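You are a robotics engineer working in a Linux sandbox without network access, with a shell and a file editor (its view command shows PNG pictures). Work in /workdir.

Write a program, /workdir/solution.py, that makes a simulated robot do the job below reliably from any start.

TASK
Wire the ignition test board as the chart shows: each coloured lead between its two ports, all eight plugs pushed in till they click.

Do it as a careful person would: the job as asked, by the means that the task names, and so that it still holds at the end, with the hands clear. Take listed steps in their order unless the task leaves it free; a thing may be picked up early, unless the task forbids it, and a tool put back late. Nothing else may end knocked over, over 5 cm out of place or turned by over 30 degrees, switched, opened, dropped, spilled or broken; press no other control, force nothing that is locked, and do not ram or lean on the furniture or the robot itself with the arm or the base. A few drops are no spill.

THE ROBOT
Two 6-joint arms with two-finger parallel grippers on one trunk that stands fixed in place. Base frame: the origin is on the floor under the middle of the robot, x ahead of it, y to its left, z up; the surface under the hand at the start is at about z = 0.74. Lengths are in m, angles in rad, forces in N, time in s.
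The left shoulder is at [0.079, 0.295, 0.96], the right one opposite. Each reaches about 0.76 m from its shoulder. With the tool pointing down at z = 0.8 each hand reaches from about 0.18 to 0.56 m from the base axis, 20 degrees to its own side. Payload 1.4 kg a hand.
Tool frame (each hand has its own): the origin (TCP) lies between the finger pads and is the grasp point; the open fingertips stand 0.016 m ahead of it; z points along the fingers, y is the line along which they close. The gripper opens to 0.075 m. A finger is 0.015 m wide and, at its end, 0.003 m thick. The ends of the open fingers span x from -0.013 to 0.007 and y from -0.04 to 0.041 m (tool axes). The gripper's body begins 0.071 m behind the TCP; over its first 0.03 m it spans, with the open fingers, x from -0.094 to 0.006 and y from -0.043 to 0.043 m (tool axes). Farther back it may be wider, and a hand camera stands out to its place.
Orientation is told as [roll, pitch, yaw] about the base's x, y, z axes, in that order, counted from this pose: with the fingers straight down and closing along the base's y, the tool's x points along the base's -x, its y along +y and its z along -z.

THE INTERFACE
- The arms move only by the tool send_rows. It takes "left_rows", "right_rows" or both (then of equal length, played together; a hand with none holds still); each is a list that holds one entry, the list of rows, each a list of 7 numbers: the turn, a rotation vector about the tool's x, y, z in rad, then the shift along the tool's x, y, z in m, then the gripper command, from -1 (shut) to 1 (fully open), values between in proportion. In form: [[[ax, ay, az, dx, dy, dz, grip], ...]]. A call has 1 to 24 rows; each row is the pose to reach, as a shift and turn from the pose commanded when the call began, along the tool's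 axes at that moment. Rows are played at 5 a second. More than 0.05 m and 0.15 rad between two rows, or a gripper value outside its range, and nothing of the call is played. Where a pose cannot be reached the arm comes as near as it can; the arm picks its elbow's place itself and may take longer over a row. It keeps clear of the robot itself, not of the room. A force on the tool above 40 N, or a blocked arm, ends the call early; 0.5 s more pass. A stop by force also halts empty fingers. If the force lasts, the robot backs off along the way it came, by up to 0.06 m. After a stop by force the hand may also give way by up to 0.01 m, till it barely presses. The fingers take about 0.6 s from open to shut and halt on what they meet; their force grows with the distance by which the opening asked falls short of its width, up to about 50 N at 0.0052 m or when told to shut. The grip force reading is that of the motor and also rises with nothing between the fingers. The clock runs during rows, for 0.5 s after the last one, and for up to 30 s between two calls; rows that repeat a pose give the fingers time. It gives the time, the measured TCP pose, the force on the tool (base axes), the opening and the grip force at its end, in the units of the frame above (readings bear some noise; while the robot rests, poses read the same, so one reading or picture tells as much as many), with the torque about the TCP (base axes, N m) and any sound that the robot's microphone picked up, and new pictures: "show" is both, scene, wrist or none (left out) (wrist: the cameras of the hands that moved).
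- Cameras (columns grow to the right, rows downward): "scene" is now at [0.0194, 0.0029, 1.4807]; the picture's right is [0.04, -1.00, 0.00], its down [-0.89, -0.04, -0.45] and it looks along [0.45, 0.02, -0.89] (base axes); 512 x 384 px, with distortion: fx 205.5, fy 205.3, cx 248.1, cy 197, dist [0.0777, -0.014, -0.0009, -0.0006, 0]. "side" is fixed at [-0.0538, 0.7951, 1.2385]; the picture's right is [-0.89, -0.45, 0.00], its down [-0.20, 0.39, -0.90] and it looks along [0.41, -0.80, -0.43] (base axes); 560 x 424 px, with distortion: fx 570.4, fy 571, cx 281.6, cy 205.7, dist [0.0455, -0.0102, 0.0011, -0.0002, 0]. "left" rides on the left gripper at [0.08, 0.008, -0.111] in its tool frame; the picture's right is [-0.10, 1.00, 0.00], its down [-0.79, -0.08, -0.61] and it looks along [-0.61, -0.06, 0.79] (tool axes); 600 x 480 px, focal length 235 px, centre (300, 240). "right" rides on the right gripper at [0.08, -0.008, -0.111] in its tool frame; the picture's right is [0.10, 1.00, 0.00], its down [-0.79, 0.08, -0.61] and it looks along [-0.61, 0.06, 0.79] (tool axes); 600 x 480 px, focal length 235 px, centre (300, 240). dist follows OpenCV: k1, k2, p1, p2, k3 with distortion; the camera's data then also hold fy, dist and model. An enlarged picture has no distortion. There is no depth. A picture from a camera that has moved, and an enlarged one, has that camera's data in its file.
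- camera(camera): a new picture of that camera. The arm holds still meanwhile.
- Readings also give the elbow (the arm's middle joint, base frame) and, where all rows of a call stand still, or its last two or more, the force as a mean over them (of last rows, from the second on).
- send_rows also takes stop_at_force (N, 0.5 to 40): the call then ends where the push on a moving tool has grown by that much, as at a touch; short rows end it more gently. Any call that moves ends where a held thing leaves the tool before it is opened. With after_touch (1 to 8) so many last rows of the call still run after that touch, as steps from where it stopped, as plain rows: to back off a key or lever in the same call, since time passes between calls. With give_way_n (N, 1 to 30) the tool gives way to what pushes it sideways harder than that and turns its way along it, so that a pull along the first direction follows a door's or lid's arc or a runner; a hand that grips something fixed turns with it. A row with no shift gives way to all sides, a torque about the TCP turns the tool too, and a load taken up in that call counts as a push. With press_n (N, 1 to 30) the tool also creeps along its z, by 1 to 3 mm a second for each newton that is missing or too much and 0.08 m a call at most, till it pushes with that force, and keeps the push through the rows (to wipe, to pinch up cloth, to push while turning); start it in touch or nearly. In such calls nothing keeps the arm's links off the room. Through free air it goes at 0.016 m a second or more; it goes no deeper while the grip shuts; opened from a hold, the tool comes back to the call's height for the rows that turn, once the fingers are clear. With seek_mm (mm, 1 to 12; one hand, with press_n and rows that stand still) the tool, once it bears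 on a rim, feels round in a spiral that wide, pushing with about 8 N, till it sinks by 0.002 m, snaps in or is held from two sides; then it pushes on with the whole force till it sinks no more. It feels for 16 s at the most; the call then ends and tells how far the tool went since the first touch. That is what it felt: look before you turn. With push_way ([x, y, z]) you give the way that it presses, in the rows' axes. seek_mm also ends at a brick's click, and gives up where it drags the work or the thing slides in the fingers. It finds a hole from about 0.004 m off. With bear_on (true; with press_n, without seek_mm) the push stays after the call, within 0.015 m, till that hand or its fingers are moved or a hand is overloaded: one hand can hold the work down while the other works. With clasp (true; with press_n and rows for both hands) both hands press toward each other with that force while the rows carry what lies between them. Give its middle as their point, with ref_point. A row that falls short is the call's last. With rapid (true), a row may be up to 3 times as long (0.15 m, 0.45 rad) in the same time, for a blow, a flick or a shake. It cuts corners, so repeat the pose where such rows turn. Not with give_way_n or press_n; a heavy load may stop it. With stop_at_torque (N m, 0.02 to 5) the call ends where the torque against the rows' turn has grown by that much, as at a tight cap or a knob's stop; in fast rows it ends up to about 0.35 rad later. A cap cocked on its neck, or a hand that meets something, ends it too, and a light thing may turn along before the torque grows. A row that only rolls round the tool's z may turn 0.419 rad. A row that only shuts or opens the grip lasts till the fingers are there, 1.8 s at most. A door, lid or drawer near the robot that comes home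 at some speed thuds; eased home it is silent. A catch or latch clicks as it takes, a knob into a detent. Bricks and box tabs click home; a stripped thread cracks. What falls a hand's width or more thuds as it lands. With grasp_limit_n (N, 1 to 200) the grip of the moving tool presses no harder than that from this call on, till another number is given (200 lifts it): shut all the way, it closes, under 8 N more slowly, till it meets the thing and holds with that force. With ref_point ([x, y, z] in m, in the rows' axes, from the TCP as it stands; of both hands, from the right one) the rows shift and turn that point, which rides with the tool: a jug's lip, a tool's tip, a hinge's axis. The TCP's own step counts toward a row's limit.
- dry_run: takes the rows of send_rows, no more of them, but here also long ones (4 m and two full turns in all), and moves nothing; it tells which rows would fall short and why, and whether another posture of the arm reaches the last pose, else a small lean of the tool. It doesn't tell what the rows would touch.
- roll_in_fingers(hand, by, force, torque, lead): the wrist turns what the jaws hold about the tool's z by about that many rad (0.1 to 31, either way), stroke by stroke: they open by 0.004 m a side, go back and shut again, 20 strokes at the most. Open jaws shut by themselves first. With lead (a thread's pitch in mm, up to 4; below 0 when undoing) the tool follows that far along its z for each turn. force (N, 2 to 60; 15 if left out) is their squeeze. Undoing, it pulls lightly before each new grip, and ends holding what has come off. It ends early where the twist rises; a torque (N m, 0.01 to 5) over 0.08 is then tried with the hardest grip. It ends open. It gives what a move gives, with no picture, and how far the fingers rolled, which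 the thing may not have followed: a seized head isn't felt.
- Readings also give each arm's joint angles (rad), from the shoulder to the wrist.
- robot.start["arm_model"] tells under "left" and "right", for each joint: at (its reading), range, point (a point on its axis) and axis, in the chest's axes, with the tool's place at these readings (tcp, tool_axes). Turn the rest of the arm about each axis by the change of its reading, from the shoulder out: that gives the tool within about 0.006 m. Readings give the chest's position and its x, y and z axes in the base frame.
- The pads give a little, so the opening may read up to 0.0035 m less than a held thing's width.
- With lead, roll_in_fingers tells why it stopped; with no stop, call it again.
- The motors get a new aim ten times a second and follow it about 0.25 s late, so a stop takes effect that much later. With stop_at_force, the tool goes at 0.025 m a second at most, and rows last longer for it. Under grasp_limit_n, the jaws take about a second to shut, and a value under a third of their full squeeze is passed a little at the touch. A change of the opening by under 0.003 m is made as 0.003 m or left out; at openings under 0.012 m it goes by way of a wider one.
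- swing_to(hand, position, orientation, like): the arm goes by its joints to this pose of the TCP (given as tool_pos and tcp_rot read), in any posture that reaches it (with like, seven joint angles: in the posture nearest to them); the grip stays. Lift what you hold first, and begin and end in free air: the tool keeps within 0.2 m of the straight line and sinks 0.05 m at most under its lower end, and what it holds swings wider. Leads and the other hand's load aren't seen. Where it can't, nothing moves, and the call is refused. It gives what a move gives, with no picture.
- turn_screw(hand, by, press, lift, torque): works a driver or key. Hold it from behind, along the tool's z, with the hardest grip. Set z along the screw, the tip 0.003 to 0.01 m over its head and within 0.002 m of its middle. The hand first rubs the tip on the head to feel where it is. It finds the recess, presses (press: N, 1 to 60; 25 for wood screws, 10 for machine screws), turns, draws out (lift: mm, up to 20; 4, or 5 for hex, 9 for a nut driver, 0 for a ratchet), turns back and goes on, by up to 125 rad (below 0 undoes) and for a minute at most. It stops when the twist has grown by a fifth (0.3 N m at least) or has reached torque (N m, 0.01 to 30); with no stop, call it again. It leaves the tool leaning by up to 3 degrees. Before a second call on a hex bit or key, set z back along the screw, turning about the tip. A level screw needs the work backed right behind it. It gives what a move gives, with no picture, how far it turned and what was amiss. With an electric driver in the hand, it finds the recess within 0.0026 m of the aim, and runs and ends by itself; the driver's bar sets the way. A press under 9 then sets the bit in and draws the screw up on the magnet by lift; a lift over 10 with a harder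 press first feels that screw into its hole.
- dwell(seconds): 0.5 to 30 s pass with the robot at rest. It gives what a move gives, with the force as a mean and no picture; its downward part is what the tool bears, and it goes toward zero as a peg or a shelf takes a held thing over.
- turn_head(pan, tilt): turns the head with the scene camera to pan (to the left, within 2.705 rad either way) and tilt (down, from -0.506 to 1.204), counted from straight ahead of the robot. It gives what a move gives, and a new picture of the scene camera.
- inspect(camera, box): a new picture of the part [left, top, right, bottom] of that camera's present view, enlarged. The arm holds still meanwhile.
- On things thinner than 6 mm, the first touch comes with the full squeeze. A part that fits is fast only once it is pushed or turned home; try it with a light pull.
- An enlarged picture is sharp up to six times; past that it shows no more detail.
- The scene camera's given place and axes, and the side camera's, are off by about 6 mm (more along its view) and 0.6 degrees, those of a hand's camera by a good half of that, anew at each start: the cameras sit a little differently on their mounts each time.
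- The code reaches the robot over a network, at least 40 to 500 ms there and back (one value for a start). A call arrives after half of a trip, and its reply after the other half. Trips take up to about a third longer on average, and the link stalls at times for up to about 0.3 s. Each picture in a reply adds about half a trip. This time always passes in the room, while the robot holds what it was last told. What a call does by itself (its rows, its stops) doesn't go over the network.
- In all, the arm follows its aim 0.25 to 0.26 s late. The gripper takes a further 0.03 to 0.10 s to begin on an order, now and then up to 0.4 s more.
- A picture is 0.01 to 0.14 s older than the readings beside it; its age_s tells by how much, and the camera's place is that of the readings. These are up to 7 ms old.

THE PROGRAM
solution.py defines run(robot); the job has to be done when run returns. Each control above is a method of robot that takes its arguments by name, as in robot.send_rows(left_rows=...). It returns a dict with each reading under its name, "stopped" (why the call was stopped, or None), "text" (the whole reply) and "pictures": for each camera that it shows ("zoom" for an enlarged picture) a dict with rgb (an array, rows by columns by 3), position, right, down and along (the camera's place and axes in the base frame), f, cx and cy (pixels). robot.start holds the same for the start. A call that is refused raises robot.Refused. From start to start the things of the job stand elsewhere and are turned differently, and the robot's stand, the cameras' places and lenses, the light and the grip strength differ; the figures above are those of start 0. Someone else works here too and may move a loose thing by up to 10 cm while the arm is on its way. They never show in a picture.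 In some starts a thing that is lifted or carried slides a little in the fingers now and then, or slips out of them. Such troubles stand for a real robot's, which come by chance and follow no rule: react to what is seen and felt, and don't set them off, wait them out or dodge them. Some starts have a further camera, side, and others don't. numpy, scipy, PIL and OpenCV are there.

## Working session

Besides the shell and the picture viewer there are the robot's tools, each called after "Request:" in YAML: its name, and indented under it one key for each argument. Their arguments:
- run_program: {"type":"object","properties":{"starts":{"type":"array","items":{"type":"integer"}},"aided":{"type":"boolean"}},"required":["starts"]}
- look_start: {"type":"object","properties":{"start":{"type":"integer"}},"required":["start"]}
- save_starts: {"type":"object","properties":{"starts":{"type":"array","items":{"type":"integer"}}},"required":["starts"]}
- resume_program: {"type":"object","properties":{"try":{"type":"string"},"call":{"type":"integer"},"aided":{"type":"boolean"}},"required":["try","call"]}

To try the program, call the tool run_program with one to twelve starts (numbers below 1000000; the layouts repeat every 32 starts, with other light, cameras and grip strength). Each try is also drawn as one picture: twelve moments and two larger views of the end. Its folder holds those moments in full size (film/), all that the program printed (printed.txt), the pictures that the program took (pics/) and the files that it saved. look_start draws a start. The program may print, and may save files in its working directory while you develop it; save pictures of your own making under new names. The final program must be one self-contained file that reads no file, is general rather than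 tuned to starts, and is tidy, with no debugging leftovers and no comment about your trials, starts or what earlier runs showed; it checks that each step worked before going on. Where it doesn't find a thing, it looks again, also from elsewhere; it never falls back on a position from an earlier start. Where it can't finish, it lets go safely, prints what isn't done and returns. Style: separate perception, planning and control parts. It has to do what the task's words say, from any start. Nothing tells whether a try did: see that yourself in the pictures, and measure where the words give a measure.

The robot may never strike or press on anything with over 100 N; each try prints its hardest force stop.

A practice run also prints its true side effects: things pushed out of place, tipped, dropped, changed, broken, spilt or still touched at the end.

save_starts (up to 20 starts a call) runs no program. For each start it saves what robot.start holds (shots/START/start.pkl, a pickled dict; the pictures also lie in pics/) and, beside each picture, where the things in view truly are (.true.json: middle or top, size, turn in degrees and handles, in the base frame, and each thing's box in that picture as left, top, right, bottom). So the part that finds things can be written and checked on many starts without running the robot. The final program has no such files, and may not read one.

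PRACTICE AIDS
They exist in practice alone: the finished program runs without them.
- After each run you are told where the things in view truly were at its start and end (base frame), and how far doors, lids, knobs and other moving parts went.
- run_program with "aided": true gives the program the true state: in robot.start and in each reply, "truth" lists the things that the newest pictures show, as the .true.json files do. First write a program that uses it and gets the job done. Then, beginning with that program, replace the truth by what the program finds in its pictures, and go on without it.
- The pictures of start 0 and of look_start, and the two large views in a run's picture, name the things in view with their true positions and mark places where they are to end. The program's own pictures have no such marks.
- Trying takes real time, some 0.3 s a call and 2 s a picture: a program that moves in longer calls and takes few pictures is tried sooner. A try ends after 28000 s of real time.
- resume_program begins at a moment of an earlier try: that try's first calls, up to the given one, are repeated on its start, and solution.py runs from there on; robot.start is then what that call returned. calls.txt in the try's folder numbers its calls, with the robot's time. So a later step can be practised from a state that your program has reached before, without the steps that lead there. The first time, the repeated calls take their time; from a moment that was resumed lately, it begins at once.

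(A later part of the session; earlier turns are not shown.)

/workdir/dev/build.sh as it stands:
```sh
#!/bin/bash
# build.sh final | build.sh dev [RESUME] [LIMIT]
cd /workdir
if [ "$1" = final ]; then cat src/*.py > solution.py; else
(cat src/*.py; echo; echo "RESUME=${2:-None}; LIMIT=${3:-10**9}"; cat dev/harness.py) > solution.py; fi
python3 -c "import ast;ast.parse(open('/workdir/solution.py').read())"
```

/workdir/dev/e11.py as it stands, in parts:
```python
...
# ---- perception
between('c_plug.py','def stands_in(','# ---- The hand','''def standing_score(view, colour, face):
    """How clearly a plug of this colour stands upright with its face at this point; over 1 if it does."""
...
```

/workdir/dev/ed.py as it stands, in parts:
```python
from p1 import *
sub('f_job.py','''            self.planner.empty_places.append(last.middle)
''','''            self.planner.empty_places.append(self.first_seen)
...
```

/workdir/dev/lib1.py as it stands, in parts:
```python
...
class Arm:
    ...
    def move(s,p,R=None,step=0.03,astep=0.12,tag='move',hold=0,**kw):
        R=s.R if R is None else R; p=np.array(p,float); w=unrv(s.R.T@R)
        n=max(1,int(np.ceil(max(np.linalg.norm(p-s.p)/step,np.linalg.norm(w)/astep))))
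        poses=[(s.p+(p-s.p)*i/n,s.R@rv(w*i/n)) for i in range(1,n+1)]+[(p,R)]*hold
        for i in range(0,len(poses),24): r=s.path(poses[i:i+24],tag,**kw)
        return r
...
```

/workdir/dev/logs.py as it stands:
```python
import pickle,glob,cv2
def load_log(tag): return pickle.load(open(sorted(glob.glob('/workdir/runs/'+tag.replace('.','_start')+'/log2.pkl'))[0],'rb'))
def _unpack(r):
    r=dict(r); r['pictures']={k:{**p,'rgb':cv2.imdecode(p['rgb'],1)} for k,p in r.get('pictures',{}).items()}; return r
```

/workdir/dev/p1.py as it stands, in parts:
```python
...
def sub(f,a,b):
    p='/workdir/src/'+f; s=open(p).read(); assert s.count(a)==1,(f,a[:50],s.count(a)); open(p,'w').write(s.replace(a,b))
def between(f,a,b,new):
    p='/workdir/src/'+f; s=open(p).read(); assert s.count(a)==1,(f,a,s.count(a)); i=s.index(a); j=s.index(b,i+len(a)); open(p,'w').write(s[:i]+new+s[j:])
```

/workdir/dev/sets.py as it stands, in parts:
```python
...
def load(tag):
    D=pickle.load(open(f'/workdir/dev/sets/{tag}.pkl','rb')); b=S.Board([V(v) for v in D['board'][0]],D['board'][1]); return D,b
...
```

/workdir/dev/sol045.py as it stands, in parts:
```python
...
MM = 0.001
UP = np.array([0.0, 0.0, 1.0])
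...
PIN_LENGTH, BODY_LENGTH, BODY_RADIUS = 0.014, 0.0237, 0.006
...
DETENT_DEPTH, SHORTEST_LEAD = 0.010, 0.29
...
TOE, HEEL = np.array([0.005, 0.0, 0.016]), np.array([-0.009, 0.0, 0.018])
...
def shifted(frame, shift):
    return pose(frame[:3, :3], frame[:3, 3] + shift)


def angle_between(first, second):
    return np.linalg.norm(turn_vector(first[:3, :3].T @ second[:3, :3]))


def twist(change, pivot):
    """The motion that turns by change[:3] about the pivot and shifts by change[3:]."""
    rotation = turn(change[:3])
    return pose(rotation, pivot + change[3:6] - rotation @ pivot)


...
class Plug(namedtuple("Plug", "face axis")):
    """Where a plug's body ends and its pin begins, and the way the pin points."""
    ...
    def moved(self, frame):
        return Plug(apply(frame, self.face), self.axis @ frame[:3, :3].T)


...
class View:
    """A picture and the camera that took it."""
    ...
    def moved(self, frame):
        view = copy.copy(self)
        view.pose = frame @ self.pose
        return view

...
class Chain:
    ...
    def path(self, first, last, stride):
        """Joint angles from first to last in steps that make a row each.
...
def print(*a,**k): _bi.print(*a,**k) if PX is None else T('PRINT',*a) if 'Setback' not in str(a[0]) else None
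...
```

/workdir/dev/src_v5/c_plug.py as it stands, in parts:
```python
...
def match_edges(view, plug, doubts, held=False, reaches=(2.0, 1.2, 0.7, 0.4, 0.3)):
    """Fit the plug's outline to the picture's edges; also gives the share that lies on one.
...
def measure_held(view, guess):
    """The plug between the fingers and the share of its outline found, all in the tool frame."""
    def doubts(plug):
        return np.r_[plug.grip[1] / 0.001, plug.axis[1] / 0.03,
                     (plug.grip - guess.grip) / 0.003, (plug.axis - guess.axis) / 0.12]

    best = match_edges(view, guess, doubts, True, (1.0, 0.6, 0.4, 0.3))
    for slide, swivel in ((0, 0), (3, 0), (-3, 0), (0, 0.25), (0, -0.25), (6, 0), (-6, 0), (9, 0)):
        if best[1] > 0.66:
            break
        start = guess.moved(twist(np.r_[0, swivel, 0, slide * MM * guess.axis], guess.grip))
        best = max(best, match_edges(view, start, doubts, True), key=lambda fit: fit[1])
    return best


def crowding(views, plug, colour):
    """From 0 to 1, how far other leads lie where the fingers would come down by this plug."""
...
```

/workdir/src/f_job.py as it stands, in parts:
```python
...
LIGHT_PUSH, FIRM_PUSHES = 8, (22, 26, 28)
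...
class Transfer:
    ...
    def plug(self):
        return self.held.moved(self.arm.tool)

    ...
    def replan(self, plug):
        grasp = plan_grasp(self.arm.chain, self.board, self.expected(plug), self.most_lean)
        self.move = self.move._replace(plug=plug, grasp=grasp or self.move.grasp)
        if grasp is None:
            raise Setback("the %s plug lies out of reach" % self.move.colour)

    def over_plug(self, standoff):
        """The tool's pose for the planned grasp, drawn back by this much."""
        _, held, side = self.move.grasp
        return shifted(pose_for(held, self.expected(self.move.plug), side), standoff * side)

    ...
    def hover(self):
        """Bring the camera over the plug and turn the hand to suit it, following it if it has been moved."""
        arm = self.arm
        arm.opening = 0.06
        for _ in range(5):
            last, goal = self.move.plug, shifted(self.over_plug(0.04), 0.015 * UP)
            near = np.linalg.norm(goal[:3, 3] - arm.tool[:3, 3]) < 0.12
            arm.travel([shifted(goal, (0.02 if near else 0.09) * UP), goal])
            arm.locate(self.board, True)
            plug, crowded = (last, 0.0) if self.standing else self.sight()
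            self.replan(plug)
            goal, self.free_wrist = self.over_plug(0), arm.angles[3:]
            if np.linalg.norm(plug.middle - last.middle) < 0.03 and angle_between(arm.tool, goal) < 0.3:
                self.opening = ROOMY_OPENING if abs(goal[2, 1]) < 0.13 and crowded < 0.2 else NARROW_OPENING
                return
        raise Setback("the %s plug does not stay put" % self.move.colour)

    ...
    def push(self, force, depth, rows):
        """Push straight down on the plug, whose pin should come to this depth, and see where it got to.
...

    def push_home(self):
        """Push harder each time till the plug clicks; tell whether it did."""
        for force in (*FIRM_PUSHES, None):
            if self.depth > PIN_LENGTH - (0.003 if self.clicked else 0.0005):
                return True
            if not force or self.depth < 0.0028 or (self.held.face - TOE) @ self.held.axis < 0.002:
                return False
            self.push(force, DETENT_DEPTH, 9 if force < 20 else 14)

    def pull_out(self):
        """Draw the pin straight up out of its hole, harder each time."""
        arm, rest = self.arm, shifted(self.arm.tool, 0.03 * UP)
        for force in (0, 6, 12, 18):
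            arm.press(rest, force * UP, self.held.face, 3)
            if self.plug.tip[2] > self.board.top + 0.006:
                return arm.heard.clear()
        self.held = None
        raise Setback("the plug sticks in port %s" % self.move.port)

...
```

```bash
cd /workdir; cat src/e_arm.py; cat dev/harness.py
```

```text
# ======================================================================================
# Control
# ======================================================================================

class Stiction:
    """Learns how far each joint sags and stops short of its command, and makes up for it."""

    def __init__(self, count):
        self.state = np.tile([0.0, 0.004], (count, 1))
        self.doubt = np.tile(np.diag([0.004, 0.003]) ** 2, (count, 1, 1))

    @property
    def sag(self):
        return self.state[:, 0]

    def command(self, goal, ways):
        return goal - self.sag + ways * self.state[:, 1]

    def forget(self):
        """After a change of posture the sag is another."""
        self.doubt += np.diag([0.003, 0.001]) ** 2

    def learn(self, motions, lags):
        for k, (moved, lag) in enumerate(zip(motions, lags)):
            self.doubt[k] += np.diag([0.0006, 0.0003]) ** 2
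            way = np.sign(moved)
            if abs(moved) < 0.0004:
                way = np.sign(self.sag[k] - lag)
                if abs(self.sag[k] - lag) < self.state[k, 1] - 0.001:
                    continue
                lag -= way * 0.001
            slope = np.array([1.0, -way])
            gain = self.doubt[k] @ slope / (slope @ self.doubt[k] @ slope + 0.0012 ** 2)
            self.state[k] += gain * (lag - slope @ self.state[k])
            self.doubt[k] -= np.outer(gain, slope @ self.doubt[k])
        self.state[:, 1] = np.clip(self.state[:, 1], 0.001, 0.03)


class Arm:
    """One arm with its hand and camera.

    angles are the joints by the motors and command is what they were last told.  error
    takes the tool's pose by the motors to the true one, as far as the camera has shown.
    astray tells that the robot did not follow a command, so that it is only roughly known;
    leaning that the arm itself touched something in its last move.
    """

    def __init__(self, robot, hand):
        start = robot.start
        self.robot, self.hand = robot, hand
        self.chain = Chain(start["arm_model"][hand], pose(np.transpose(start["chest axes"]), start["chest position"]))
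        self.stiction = Stiction(len(self.chain.joints))
        self.angles = self.command = self.came_from = self.chain.home
        self.camera = View(start["pictures"][hand]).moved(inverse(self.chain.tool))
        self.mount, self.mount_error = self.camera.pose, np.eye(4)
        self.error, self.errors = np.eye(4), []
        self.opening = self.width = start[hand + "_grip_width"]
        self.heard, self.astray, self.leaning = [], False, False

    @property
    def tool(self):
        return self.error @ self.chain.tool_at(self.angles)

    def _call(self, control, **arguments):
        try:
            reply = getattr(self.robot, control)(**arguments)
        except self.robot.Refused as refusal:
            raise Setback(str(refusal)) from refusal
        self.heard += [line for line in reply["text"].splitlines() if line.startswith("heard")]
        if control in ("send_rows", "swing_to"):
            self.width, self.leaning = reply[self.hand + "_grip_width"], "leant" in reply["text"]
            self.angles = np.array(reply[self.hand + "_joint angles"])[self.chain.joints]
        return reply

    # ---- Seeing ----------------------------------------------------------------------

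    def _view(self, picture):
        """The picture in the tool frame; its camera's place also tells the joints exactly."""
        view = View(picture)
        read = view.pose @ inverse(self.mount)
        self.angles = self.chain.solve(read, self.angles)[0]
        return view.moved(self.mount_error @ inverse(read))

    def look(self):
        """A new picture, in the tool frame."""
        self.camera = self._view(self._call("camera", camera=self.hand)["pictures"][self.hand])
        return self.camera

    def zoom(self, tool_points):
        """An enlarged picture of these points; both are in the tool frame."""
        return self._view(self._call("inspect", camera=self.hand, box=self.camera.box(tool_points))["pictures"]["zoom"])

    def zoom_on(self, points):
        """An enlarged picture of these points; both are in the base frame."""
        view = self.zoom(apply(inverse(self.tool), points))
        return view.moved(self.tool)

    def learn_mount(self):
        """See where the open fingers truly stand before the camera; tell whether that worked."""
        tips, along = toes(self.width + 0.024), 0.012 * USUAL_HOLD.axis
        shift = measure_fingers(self.zoom(np.r_[tips + along, tips - along]), self.width)
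        if shift is not None:
            self.mount_error = shifted(self.mount_error, -shift)
            self.camera = self.camera.moved(pose(np.eye(3), -shift))
        return shift is not None

    def locate(self, board, rough):
        """Look at the board to learn where the hand truly is; tell whether that worked."""
        view = self.look()
        view = view.moved(self.tool)
        correction = register(view, board, rough)
        if correction is None:
            correction = register(view, board, not rough)
        if correction is not None:
            self.error = correction @ self.error
            self.errors.append((self.angles, self.error))
            wrist = self.chain.forward(self.angles)[1][3]
            self.chain.offset = apply(self.error, wrist) - wrist
        return correction is not None

    # ---- Moving ----------------------------------------------------------------------

    def _rows(self, steps):
        """These joint angles as the arguments of a call."""
        grip = np.clip(2 * self.opening / FULL_OPENING - 1, -1, 1)
        start = inverse(self.chain.tool_at(self.command))
        poses = [start @ self.chain.tool_at(angles) for angles in steps]
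        return {self.hand + "_rows": [[np.r_[turn_vector(p[:3, :3]), p[:3, 3], grip].tolist() for p in poses]]}

    def _play(self, steps):
        """Command these joint angles in turn, and tell whether the arm went through them all."""
        for first in range(0, len(steps), MOST_ROWS):
            reply = self._call("send_rows", **self._rows(steps[first:first + MOST_ROWS]))
            fell_short = "out of reach" in reply["text"]
            self.astray = (self.astray or fell_short) and not reply["stopped"]
            if reply["stopped"] or fell_short:
                self.command = self.angles
                return False
            self.command = steps[first:first + MOST_ROWS][-1]
        return True

    def _go(self, steps):
        if not self._play(steps):
            raise Setback("the %s arm was stopped on its way" % self.hand)

    def _angles_for(self, goal, near):
        return self.chain.nearest(inverse(self.error) @ goal, near)

    def travel(self, waypoints, stride=0.04):
        """Go through these true poses, with the error met in the likest posture so far."""
        end = self._angles_for(waypoints[-1], self.chain.home)
        if self.errors:
            self.error = min(reversed(self.errors), key=lambda e: np.linalg.norm(e[0] - end))[1]
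        steps = [self.command]
        for waypoint in waypoints:
            steps += self.chain.path(steps[-1], self._angles_for(waypoint, self.chain.home), stride)
        steps[-1:] = self.chain.path(steps[-2], steps[-1], stride / 2) + steps[-1:]
        self.stiction.forget()
        if self._play(steps[1:]):
            return
        if not self.astray or len(waypoints) == 1:
            raise Setback("the %s arm was stopped on its way" % self.hand)
        self.travel(waypoints[-1:], stride)

    def swing(self, goal):
        """Go to this pose in free air by the robot's own way, which sets the command afresh."""
        angles = self.chain.nearest(goal, self.chain.home)
        tool, like = self.chain.tool_at(angles), np.zeros(7)
        like[self.chain.joints] = angles
        orientation = Rotation.from_matrix(tool[:3, :3] * [-1, 1, -1]).as_euler("xyz")
        reply = self._call("swing_to", hand=self.hand, position=tool[:3, 3].tolist(),
                           orientation=orientation.tolist(), like=like.tolist())
        self.command, self.astray = self.angles if reply["stopped"] else angles, False

    def withdraw(self, shifts, stride=0.025):
        """Shift the hand from where it is by each of these in turn, without turning it."""
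        start, steps = self.tool, [self.command]
        for shift in np.cumsum(shifts, 0):
            steps += self.chain.path(steps[-1], self._angles_for(shifted(start, shift), steps[-1]), stride)
        self._go(steps[1:])

    def _arm_motion(self, shift, tool_point):
        """The change of the joints that shifts a point of the tool with the wrist at rest."""
        slopes = self.error[:3, :3] @ self.chain.jacobian(self.angles, tool_point)[:, :3]
        return np.r_[np.linalg.solve(slopes, shift), 0, 0, 0]

    def _nudge(self, goal, tool_point, run_up):
        """The joints stick, so they are brought to the goal with a run-up, always from one side."""
        swing = self._arm_motion(run_up, tool_point)
        swing *= np.abs(swing) > 0.008
        self.came_from = np.where(swing, goal + swing, self.angles)
        wanted = goal - self.came_from
        command = np.where(np.abs(wanted) > 0.0004, self.stiction.command(goal, np.sign(wanted)), self.command)
        command = self.chain.within(command)
        steps = self.chain.path(self.command, self.chain.within(command + swing), 0.016)
        self._go(steps + steps[-1:] + self.chain.path(steps[-1], command, 0.01) if swing.any() else steps)

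    def wrist_turn(self, goal):
        """How far the wrist's joints have to turn for this true pose."""
        return np.abs(self._angles_for(goal, self.angles) - self.angles)[3:].max()

    def nudge_to(self, goal, run_up, short=np.zeros(3)):
        """A short, exact move to a true pose, or so much short of it with the wrist already set for it."""
        self._nudge(self._angles_for(goal, self.angles) + self._arm_motion(short, GRIP_POINT), GRIP_POINT, run_up)

    def nudge_by(self, shift, tool_point, run_up):
        """Shift a point of the tool a little, with the wrist's joints left at rest."""
        self._nudge(self.angles + self._arm_motion(shift, tool_point), tool_point, run_up)

    def learn(self):
        """Take note of how a nudge in free air came out, once a picture has shown it."""
        self.stiction.learn(self.angles - self.came_from, self.angles - self.command)

    def _bent(self, rest, force, tool_point):
        """The command that bends the soft joints from this true pose till the point bears with this force."""
        angles = self._angles_for(rest, self.chain.home)
        torques = force @ self.error[:3, :3] @ self.chain.jacobian(angles, tool_point)
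        return self.chain.within(angles - self.stiction.sag + torques / JOINT_STIFFNESS)

    def _ramp(self, first, last):
        count = int(row_share(self.chain.tool_at(first), self.chain.tool_at(last), 0.025)) + 1
        return list(np.linspace(first, last, count + 1)[1:])

    def could_press(self, rest, force, tool_point):
        """Whether the robot would follow the command for this push, which lies far beyond the work."""
        steps = np.linspace(self.command, self._bent(rest, force, tool_point), 7)[1:]
        return "fall short" not in self._call("dry_run", **self._rows(steps))["text"]

    def press(self, rest, force, tool_point, rows):
        """Bear with this force for up to so many rows, and let up again within the same call."""
        bent, slack = self._bent(rest, force, tool_point), self._bent(rest, np.zeros(3), tool_point)
        there, back = self._ramp(self.command, bent), self._ramp(bent, slack) + [slack]
        self._play(there + [bent] * min(rows, MOST_ROWS - len(there) - len(back)) + back)

    def grip(self, opening):
        self.opening = opening
        self._play([self.command])




# ---- dev harness ----
import pickle as _pk, glob as _glob, time as _time, traceback as _tb, os as _os
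def _pack(r):
    r=dict(r); r['pictures']={k:{**p,'rgb':cv2.imencode('.png',np.asarray(p['rgb'],np.uint8),[cv2.IMWRITE_PNG_COMPRESSION,1])[1]} for k,p in r.get('pictures',{}).items()}; return r
def _unpack(r):
    r=dict(r); r['pictures']={k:{**p,'rgb':cv2.imdecode(p['rgb'],1)} for k,p in r.get('pictures',{}).items()}; return r
class Ended(BaseException): pass
class Proxy:
    def __init__(s,robot,old=None,upto=0,limit=10**9):
        s.robot,s.old,s.upto,s.limit=robot,old,upto,limit
        s.log=[old[0] if old else ('start',{},_pack(robot.start))]; s.start=_unpack(s.log[0][2]); s.last=s.start
        s.Refused=robot.Refused if robot else type('Refused',(Exception,),{})
    def __getattr__(s,name):
        def call(**kw):
            n=len(s.log)
            if n<=s.upto and n<len(s.old):
                assert s.old[n][0]==name,(n,s.old[n][0],name); s.log.append(s.old[n]); r=_unpack(s.old[n][2])
            else:
                if s.robot is None or n>s.limit: raise Ended()
                r=getattr(s.robot,name)(**kw); s.log.append((name,kw,_pack(r)))
            s.last=r
            if name in ('send_rows','swing_to'):
                x=[l for l in r['text'].split('\n') if l.strip() and not l.startswith(('left_','right_','chest','head pan','t:','left joints','right joints','stops so','hardest'))]
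                if x: T('TXT',x)
            return r
        return call
PX=None; TR=[]; VERBOSE=False
def T(*a):
    s=f'{len(PX.log)-1:3d} '+' '.join(str(x) for x in a); TR.append(s)
    if VERBOSE: _bi.print(s)
def _n(v,k=1e3,d=1): return '['+' '.join(f'{x*k:.{d}f}' for x in np.ravel(v))+']'
def _truth(colour,near):
    t=[x for x in PX.last.get('truth',[]) if x['name'].startswith(colour) and 'plug' in x['name']]
    if not t or JOB.board is None: return ''
    o=JOB.board.frame[:3,3]; true=np.round((o-[.4335,.065,.78])/.05)*.05+[.4335,.065,.78]
    p=JOB.board.local(near)+true; x=min(t,key=lambda x:np.linalg.norm(x['centre']-p))
    return f"truth-err{_n(p-x['centre'])} dip{90-x['tilt']}"
def _wrap(owner,name,after):
    f=owner[name] if isinstance(owner,dict) else getattr(owner,name)
    def g(*a,**k):
        r=f(*a,**k); after(r,*a,**k); return r
    if isinstance(owner,dict): owner[name]=g
    else: setattr(owner,name,g)
_G=globals(); JOB=None; ST={}
def _setjob(r,job,robot):
    global JOB; JOB=job
_wrap(Job,'__init__',_setjob)
def _pl(p): return f"{_n(JOB.board.local(p.middle))} hd{np.degrees(np.arctan2(p.axis[1],p.axis[0])):.0f} dip{np.degrees(np.arcsin(-p.axis[2])):.0f}"
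_wrap(_G,'measure_fingers',lambda r,*a:T('fingers',None if r is None else _n(r)))
def _choose(r,job,loose):
    ST.update(move=r,tr=None); T('CHOOSE t=%.0f'%ST.get('t',0),r.hand,r.colour,r.port,round(r.cost,2),_pl(r.plug),_truth(r.colour,r.plug.at(-.006)),_gr(r.grasp,r.plug),'crowd',[round(float(s.crowding),1) for v in loose.values() for s in v])
def _gr(g,p): return 'lean%.0f roll%.0f c%.1f'%(np.degrees(g.held.lean),np.degrees(np.arctan2(np.cross(UP,g.side)@p.axis,UP@g.side)),g.cost)
_wrap(Job,'choose',_choose)
_wrap(Transfer,'__init__',lambda r,s,*a:ST.update(tr=s))
_wrap(Transfer,'replan',lambda r,s,p:T(' replan',_gr(s.move.grasp,p)))
_wrap(Planner,'resting_place',lambda r,*a:T('REST',_n(JOB.board.local(r[:3,3])),_n(r[:3,0],1,2)))
_wrap(_G,'match_edges',lambda r,*a,**k:ST.update(share=max(r[1],ST.get('share',0))))
def _si_(r,v,c,h):
    sh=ST.pop('share',0); port=min(JOB.board.ports,key=lambda p:np.linalg.norm(JOB.board.ports[p]-h))
    if (r>1)!=(port in JOB.board.seated): T(' stands',c,port,round(float(r),2),_n(h[2]-JOB.board.top))
_wrap(_G,'standing_score',_si_)
_wrap(Job,'hand_views',lambda r,*j:T('HANDVIEWS'))
def _mp(r,view,colour,guess,*a):
    sh=ST.pop('share',0); ST.setdefault('fits',[]).append((len(PX.log)-1,view,r or guess,False)) if VERBOSE else None
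    if r is None: return T('plug None',round(sh,2))
    tr=ST['tr']; h=tr.move.grasp.held; m=apply(inverse(tr.arm.tool),r.grip)-h.grip
    T(' plug',_pl(r),f'sh{sh:.2f}',_truth(colour,r.at(-.006)),'miss',_n([m@h.axis,m[1],m@h.camera_side]))
_wrap(_G,'measure_plug',_mp)
def _mh(r,view,*a):
    ST.pop('share',0); arm=ST['tr'].arm; h=r[0]
    ST.setdefault('fits',[]).append((len(PX.log)-1,view,h,True)) if VERBOSE else None
    T(' held out%.1f deep%.1f y%.1f lean%.1f yaw%.1f'%((h.face-TOE)@h.axis*1e3,(h.face-HEEL)@h.camera_side*1e3,h.grip[1]*1e3,np.degrees(h.lean),57.3*h.axis[1]),f'sh{r[1]:.2f} w{arm.width*1e3:.1f}',_truth(ST['move'].colour,h.moved(arm.tool).at(-.006)))
_wrap(_G,'measure_held',_mh)
def _loc(r,arm,board,rough):
    s=''; tr=ST.get('tr')
    if tr and tr.held is not None and tr.side is not None:
        p=tr.plug; o=p.tip-board.ports[tr.move.port]; sd=tr.side
        s=f"tip{_n([o@sd,o@np.cross(UP,sd),o[2]])} tilt{_n(p.axis[:2],57.3)}"
    if rough or not r: s+=f" err{_n(arm.tool[:3,3]-arm.chain.tool_at(arm.angles)[:3,3])}{_n(turn_vector(arm.error[:3,:3]),57.3)}"
    T(' loc' if r else ' NOLOC',s)
_wrap(Arm,'locate',_loc)
_wrap(Arm,'press',lambda r,arm,rest,force,*a:T(' press %.0f'%-force[2],'slant%.1f'%np.linalg.norm(force[:2])))
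_wrap(Arm,'could_press',lambda r,arm,rest,force,*a:None if r else T(' cannot %.0f'%-force[2],PX.last['text'].split('(',1)[1][7:60]))
_wrap(Transfer,'close_in',lambda r,s,p:T(' closein',r,'open%.0f'%(s.opening*1e3),_n(s.miss(s.move.plug)),'lean%.0f'%np.degrees(s.move.plug.moved(inverse(s.arm.tool)).lean),'given%.0f'%(1e3*np.abs(s.arm.angles[3:]-s.free_wrist).max())))
_wrap(Arm,'_play',lambda r,*a:ST.update(t=PX.last['t']))
_wrap(Arm,'grip',lambda r,arm,o:T(' grip',o,arm.width))
_co=Transfer.clear_off
def _clear(self):
    import sys
    if isinstance(sys.exc_info()[1],Ended): return
    return _co(self)
Transfer.clear_off=_clear
_si=Setback.__init__
def _sb(self,*a): Exception.__init__(self,*a); T('SETBACK',*a)
Setback.__init__=_sb
_run=run
def print(*a,**k): _bi.print(*a,**k) if PX is None else T('PRINT',*a) if 'Setback' not in str(a[0]) else None
import builtins as _bi
def load_log(tag): return _pk.load(open(sorted(_glob.glob(f'/workdir/runs/'+(tag.replace('.','_start') if '.' in tag else tag+'*')+'/log2.pkl'))[0],'rb'))
def run(robot,resume=RESUME,limit=LIMIT):
    global PX
    if isinstance(resume,str):
        st=robot.start
        best=[]
        for d in sorted(_glob.glob(f'/workdir/runs/{resume}_*/log2.pkl')):
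            ts={int(l.split()[0]):float(l.split()[1]) for l in open(_os.path.dirname(d)+'/calls.txt') if l[0].isdigit()}
            ns=[n for n,t in ts.items() if abs(t-st['t'])<0.35]
            L=_pk.load(open(d,'rb')) if ns else None
            for n in ns:
                if n>=len(L): continue
                r=next(e[2] for e in L[n::-1] if 'left_tool_pos' in e[2])
                best.append((sum(np.abs(np.subtract(r[k],st[k])).sum() for k in ('left_tool_pos','right_tool_pos'))+.01*abs(ts[n]-st['t'])+(set(L[n][2].get('pictures',{}))!=set(st['pictures']))*.002,-n,d))
        _,n,d=min(best); resume=(d.split('/')[-2].replace('_start','.'),-n); _bi.print('resuming',resume,round(_,4))
    PX=Proxy(robot,load_log(resume[0]),resume[1],limit) if resume else Proxy(robot,limit=limit)
    try: _run(PX)
    except Ended: T('ended')
    except Exception: T(_tb.format_exc()[-500:] if "Setback" not in _tb.format_exc()[-200:] else "gave up"); _bi.print(TR[-1][-150:])
    finally:
        if JOB and JOB.board: _bi.print('seated',len(JOB.board.seated),'calls',len(PX.log),'setbacks',sum('SETBACK' in x for x in TR),'rests',sum('REST' in x for x in TR))
        if robot is not None:
            _pk.dump(PX.log,open('log2.pkl','wb')); open('trace.txt','w').write('\n'.join(TR)+'\n')
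BLIND=[]
_lp=Job.loose_plugs
def _loose(self,views,colour,*a):
    if BLIND and len(PX.log)>BLIND[0] and views[0].eye[2]>1.3: return []
    r=_lp(self,views,colour,*a)
    if BLIND and len(PX.log)>BLIND[0]: T('found',colour,[_pl(s.plug)+_truth(colour,s.plug.at(-.006)) for s in r])
    return r
Job.loose_plugs=_loose
```

```bash
cd /workdir; cat dev/t76.py; python3 dev/t76.py | tail -40; python3 dev/tr.py 045.47 | grep -n -i -A14 "white C" | head -70
```

```text
import sys,re,glob; sys.path.insert(0,'/workdir/dev')
import logs as S, numpy as np, collections
rows=[]
for d in sorted(glob.glob('runs/045_*')+glob.glob('runs/041_*')):
    tag=d[5:].replace('_start','.'); L=S.load_log(tag); T=open(d+'/trace.txt').read().split('\n')
    col=port=None
    for i,l in enumerate(T):
        w=l.split()
        if len(w)>5 and w[1]=='CHOOSE': col,port=w[4],w[5]
        if len(w)>2 and w[1]=='press' and int(w[2])>10:
            n=int(w[0]); snap='snap' in L[n][2]['text']
            m=re.search(r'tip\[(\S+) (\S+) (\S+)\] tilt\[(\S+) (\S+)\]',T[i+1])
            if not m: continue
            tp=np.array(L[n][2][[k for k in L[n][1] if k.endswith('rows')][0][:-5]+'_tool_pos'])
            def z(e):
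                c=[t for t in e[2].get('truth',[]) if t['name'].startswith(col) and 'plug' in t['name'] and np.linalg.norm(np.array(t['centre'])-tp)<.045]
                return min(c,key=lambda t:np.linalg.norm(np.array(t['centre'])-tp))['centre'][2] if c else None
            later=[v for v in (z(e) for e in L[n+4:n+9]) if v]
            rows.append((snap,z(L[n+1]),later[-1] if later else None,-float(m[3]),int(w[2]),np.hypot(float(m[4]),float(m[5])),tag,n))
g=collections.defaultdict(list)
for r in rows: g[r[0],r[1]].append(r[3])
for k in sorted(g,key=str): print(k,len(g[k]),np.round(np.percentile(g[k],[0,10,50,90,100]),1))
for r in rows:
    if r[0] and (r[1] or 1)>.786 or not r[0] and r[3]>11.5: print(r)
(False, 0.788) 1 [12.8 12.8 12.8 12.8 12.8]
(False, 0.789) 1 [11. 11. 11. 11. 11.]
(False, 0.79) 16 [ 9.1  9.6 10.5 10.9 11. ]
(False, 0.791) 8 [8.9 9.  9.3 9.7 9.8]
(False, 0.792) 1 [8.3 8.3 8.3 8.3 8.3]
(False, None) 2 [ 9.2  9.5 10.8 12.1 12.4]
(True, 0.786) 181 [12.8 14.2 14.5 14.8 15.1]
(True, 0.787) 4 [13.5 13.6 13.8 14.  14.1]
(True, 0.788) 1 [12.9 12.9 12.9 12.9 12.9]
(True, None) 4 [13.7 13.9 14.4 14.5 14.6]
(False, None, None, 12.4, 22, np.float64(1.8439088914585775), '041.8', 40)
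(True, None, None, 14.6, 22, np.float64(2.7459060435491964), '041.8', 46)
(True, None, None, 13.7, 26, np.float64(4.909175083453431), '041.8', 86)
(True, None, None, 14.4, 22, np.float64(1.746424919657298), '041.8', 433)
(True, 0.787, 0.787, 13.9, 22, np.float64(1.9209372712298545), '045.32', 169)
(True, 0.787, 0.787, 14.1, 26, np.float64(1.4317821063276353), '045.32', 511)
(True, 0.787, 0.787, 13.8, 26, np.float64(2.6400757564888173), '045.35', 64)
(True, None, None, 14.4, 22, np.float64(3.111269837220809), '045.35', 260)
(False, 0.788, 0.788, 12.8, 20, np.float64(3.478505426185217), '045.35', 321)
(True, 0.788, 0.788, 12.9, 28, np.float64(4.148493702538308), '045.47', 147)
(True, 0.787, 0.787, 13.5, 22, np.float64(2.7), '045.49', 64)
```

```bash
cd /workdir; python3 dev/tr.py 045.47 110 160; cat >dev/t78.py <<'E'
exec(open('/workdir/dev/t76.py').read().split("g=collections")[0])
print(sorted((r[3],r[6],r[7],r[4]) for r in rows if r[0] and r[1]==.786)[:24])
E
python3 dev/t78.py; python3 dev/tr.py 045.35 310 335; cat dev/zs.py | head -20; python3 dev/zs.py 045 041
```

```text
47 111 lwC (-168,138)h93 33/0:h93d3 @123[14,6,L33] F8>5 F22>11t3 [14,5,L30] F26>11t4 [14,5,L30] * F28>13t4
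47 153 lw1 (-143,-37)h-138 33/0:h-136d24 @165[11,7,L35] F8>5 * F22>15t3
[(12.8, '045.47', 241, 22), (13.3, '041.21', 186, 24), (13.6, '045.32', 266, 22), (13.7, '041.23', 113, 22), (13.8, '041.11', 301, 22), (14.0, '041.4', 211, 22), (14.0, '045.34', 328, 26), (14.0, '045.39', 279, 22), (14.1, '041.18', 276, 22), (14.1, '041.27', 445, 22), (14.1, '041.29', 110, 22), (14.1, '041.29', 218, 22), (14.1, '041.8', 128, 26), (14.1, '041.8', 316, 22), (14.1, '045.35', 135, 22), (14.2, '041.1', 190, 22), (14.2, '041.21', 272, 22), (14.2, '041.21', 313, 22), (14.2, '041.27', 387, 22), (14.2, '041.30', 278, 22), (14.2, '041.8', 367, 26), (14.2, '041.9', 258, 22), (14.2, '045.32', 333, 22), (14.2, '045.32', 432, 22)]
35 328 lrA (-0,223)h-180 47/0: @341[15,6,L46] * F22>15
import sys; sys.path.insert(0,'/workdir/dev')
import logs as S, numpy as np
# height changes of plugs that stand in ports
for tag in sys.argv[1:]:
    L=S.load_log(tag); last={}
    for n,e in enumerate(L):
        for t in e[2].get('truth',[]):
            if 'plug' in t['name'] and t['centre'][2]<0.80 and t['centre'][2]>0.78 and t['tilt']<15:
                k=(t['name'][:5],round(t['centre'][1],2)); z=round(t['centre'][2],3)
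                if k in last and last[k][0]<=0.787 and z>0.787: print(tag,k,'rose',last[k],z,n)
                last[k]=(z,n)Traceback (most recent call last):
  File "/workdir/dev/zs.py", line 5, in <module>
    L=S.load_log(tag); last={}
  File "/workdir/dev/logs.py", line 2, in load_log
    def load_log(tag): return pickle.load(open(sorted(glob.glob('/workdir/runs/'+tag.replace('.','_start')+'/log2.pkl'))[0],'rb'))
                                               ~~~~~~~~~~~~~~~~~~~~~~~~~~~~~~~~~~~~~~~~~~~~~~~~~~~~~~~~~~~~~~~~~~~~~~~~~^^^
IndexError: list index out of range
```

```bash
cd /workdir; cp -r src dev/src_v6; cd dev; cat > e1.py <<'E'
from p1 import *
between('f_job.py','    def push_home(self):','    def pull_out(self):','''    def push_home(self):
        """Push harder each time till the plug clicks, and once more if it then seems short; tell whether it is home."""
        for force in FIRM_PUSHES:
            if self.depth < 0.0028 or (self.held.face - TOE) @ self.held.axis < 0.002:
                break
            if not self.clicked:
                self.push(force, DETENT_DEPTH, 14)
            if self.clicked:
                if self.depth < PIN_LENGTH + 0.0002:
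                    self.push(force, PIN_LENGTH, 14)
                break
        return self.depth > PIN_LENGTH - (0.0007 if self.clicked else 0.0004)

''')
sub('f_job.py','''        for _ in range(5):
            last, goal = self.move.plug, shifted(self.over_plug(0.04), 0.015 * UP)''','''        for attempt in range(6):
            last, goal = self.move.plug, shifted(self.over_plug(0.04), 0.015 * UP)''')
sub('f_job.py','''            self.replan(plug)
            goal, self.free_wrist = self.over_plug(0), arm.angles[3:]
            if np.linalg.norm(plug.middle - last.middle) < 0.03 and angle_between(arm.tool, goal) < 0.3:
''','''            stayed = np.linalg.norm(plug.middle - last.middle) < 0.03
            if stayed and attempt > 1 and plug.axis @ last.axis > 0.9:
                self.move = self.move._replace(plug=plug)
            else:
                self.replan(plug)
            goal, self.free_wrist = self.over_plug(0), arm.angles[3:]
            if stayed and angle_between(arm.tool, goal) < 0.3:
''')
between('c_plug.py','    for slide, swivel in ((0, 0), (3, 0)','    return best\n\n\ndef crowding','''    for slide, swivel in ((0, 0), (3, 0), (-3, 0), (0, 0.25), (0, -0.25), (6, 0), (-6, 0), (9, 0)):
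        if best[1] < (0.78 if swivel else 0.66):
            start = guess.moved(twist(np.r_[0, swivel, 0, slide * MM * guess.axis], guess.grip))
            fit = match_edges(view, start, doubts, True)
            best = fit if fit[1] > best[1] + 0.04 * (best[1] > 0.66) else best
''')
E
python3 e1.py; cd ..; cat src/*.py > dev/sol046.py
cat > dev/t79.py <<'E'
import sys,pickle,glob,time; sys.path.insert(0,'/workdir/dev')
import sol046 as S, numpy as np, cv2
from multiprocessing import Pool
def V(p): return S.View(dict(p,rgb=cv2.imdecode(p['rgb'],1)))
D=[d for f in sorted(glob.glob('/workdir/dev/sets/held_*.pk')) for d in pickle.load(open(f,'rb'))]
def tilt(d,h): return np.degrees(np.arccos(-h.moved(d['tool']).axis[2]))
def one(d):
    if d['old'][1]>.78: return d['old']
    h,s=S.measure_held(V(d['view']),S.Plug(*d['guess'])); return tuple(h),s
if __name__=='__main__':
    print(len(D),np.percentile([d['old'][1] for d in D],[5,25,50,75]))
    with Pool(2) as p: R=p.map(one,D)
    for d,r in zip(D,R):
        o=S.Plug(*d['old'][0]); n=S.Plug(*r[0]); t=d['truth']['tilt'] if d['truth'] else None
        if abs(o.lean-n.lean)>.01 or np.linalg.norm(o.tip-n.tip)>.0005: print(d['tag'],d['n'],d['colour'][0],d['upright'],'true',t,'guess%.0f old L%.0f t%.0f sh%.2f | new L%.0f t%.0f sh%.2f'%(np.degrees(S.Plug(*d['guess']).lean),np.degrees(o.lean),tilt(d,o),d['old'][1],np.degrees(n.lean),tilt(d,n),r[1]))
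E
time python3 dev/t79.py; python3 dev/lint.py
```

```text
558 [0.59454516 0.73628691 0.80329864 0.84030431]
045.32 33 w True true 13 guess33 old L32 t3 sh0.72 | new L29 t5 sh0.77
045.32 38 w True true 11 guess32 old L31 t1 sh0.66 | new L29 t4 sh0.73
045.32 53 w True true 7 guess28 old L29 t0 sh0.76 | new L23 t5 sh0.82
045.32 58 w True true 7 guess29 old L29 t2 sh0.75 | new L23 t5 sh0.83
045.32 61 w True true 8 guess29 old L29 t1 sh0.71 | new L22 t6 sh0.80
045.32 66 w True true 8 guess29 old L30 t2 sh0.72 | new L22 t6 sh0.81
045.32 71 w True true 8 guess30 old L29 t2 sh0.74 | new L22 t6 sh0.85
045.32 77 w True true 10 guess29 old L29 t0 sh0.75 | new L22 t7 sh0.83
045.32 82 w True true 11 guess29 old L30 t1 sh0.70 | new L21 t8 sh0.80
045.32 85 w True true 11 guess30 old L30 t1 sh0.72 | new L22 t7 sh0.80
045.32 100 w True true 11 guess30 old L28 t2 sh0.71 | new L21 t8 sh0.81
045.32 109 w True true 11 guess28 old L30 t1 sh0.74 | new L20 t9 sh0.81
045.32 112 w True true 11 guess30 old L32 t3 sh0.68 | new L21 t8 sh0.78
045.34 311 r True true 3 guess24 old L24 t1 sh0.76 | new L25 t2 sh0.77
045.37 253 y True true 4 guess26 old L27 t2 sh0.65 | new L26 t3 sh0.64
045.37 323 g False true 91 guess32 old L32 t92 sh0.76 | new L32 t92 sh0.78
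045.39 107 r False true 90 guess33 old L33 t91 sh0.68 | new L33 t90 sh0.79
045.46 63 g False true 72 guess16 old L14 t73 sh0.73 | new L17 t71 sh0.90
undefined set()
unused set()
long [] 1946
real	0m13.786s
user	0m25.558s
sys	0m0.520s
```

```bash
cd /workdir; dev/build.sh dev None 1200; cp solution.py dev/sol046.py
```

```text
(no output)
```

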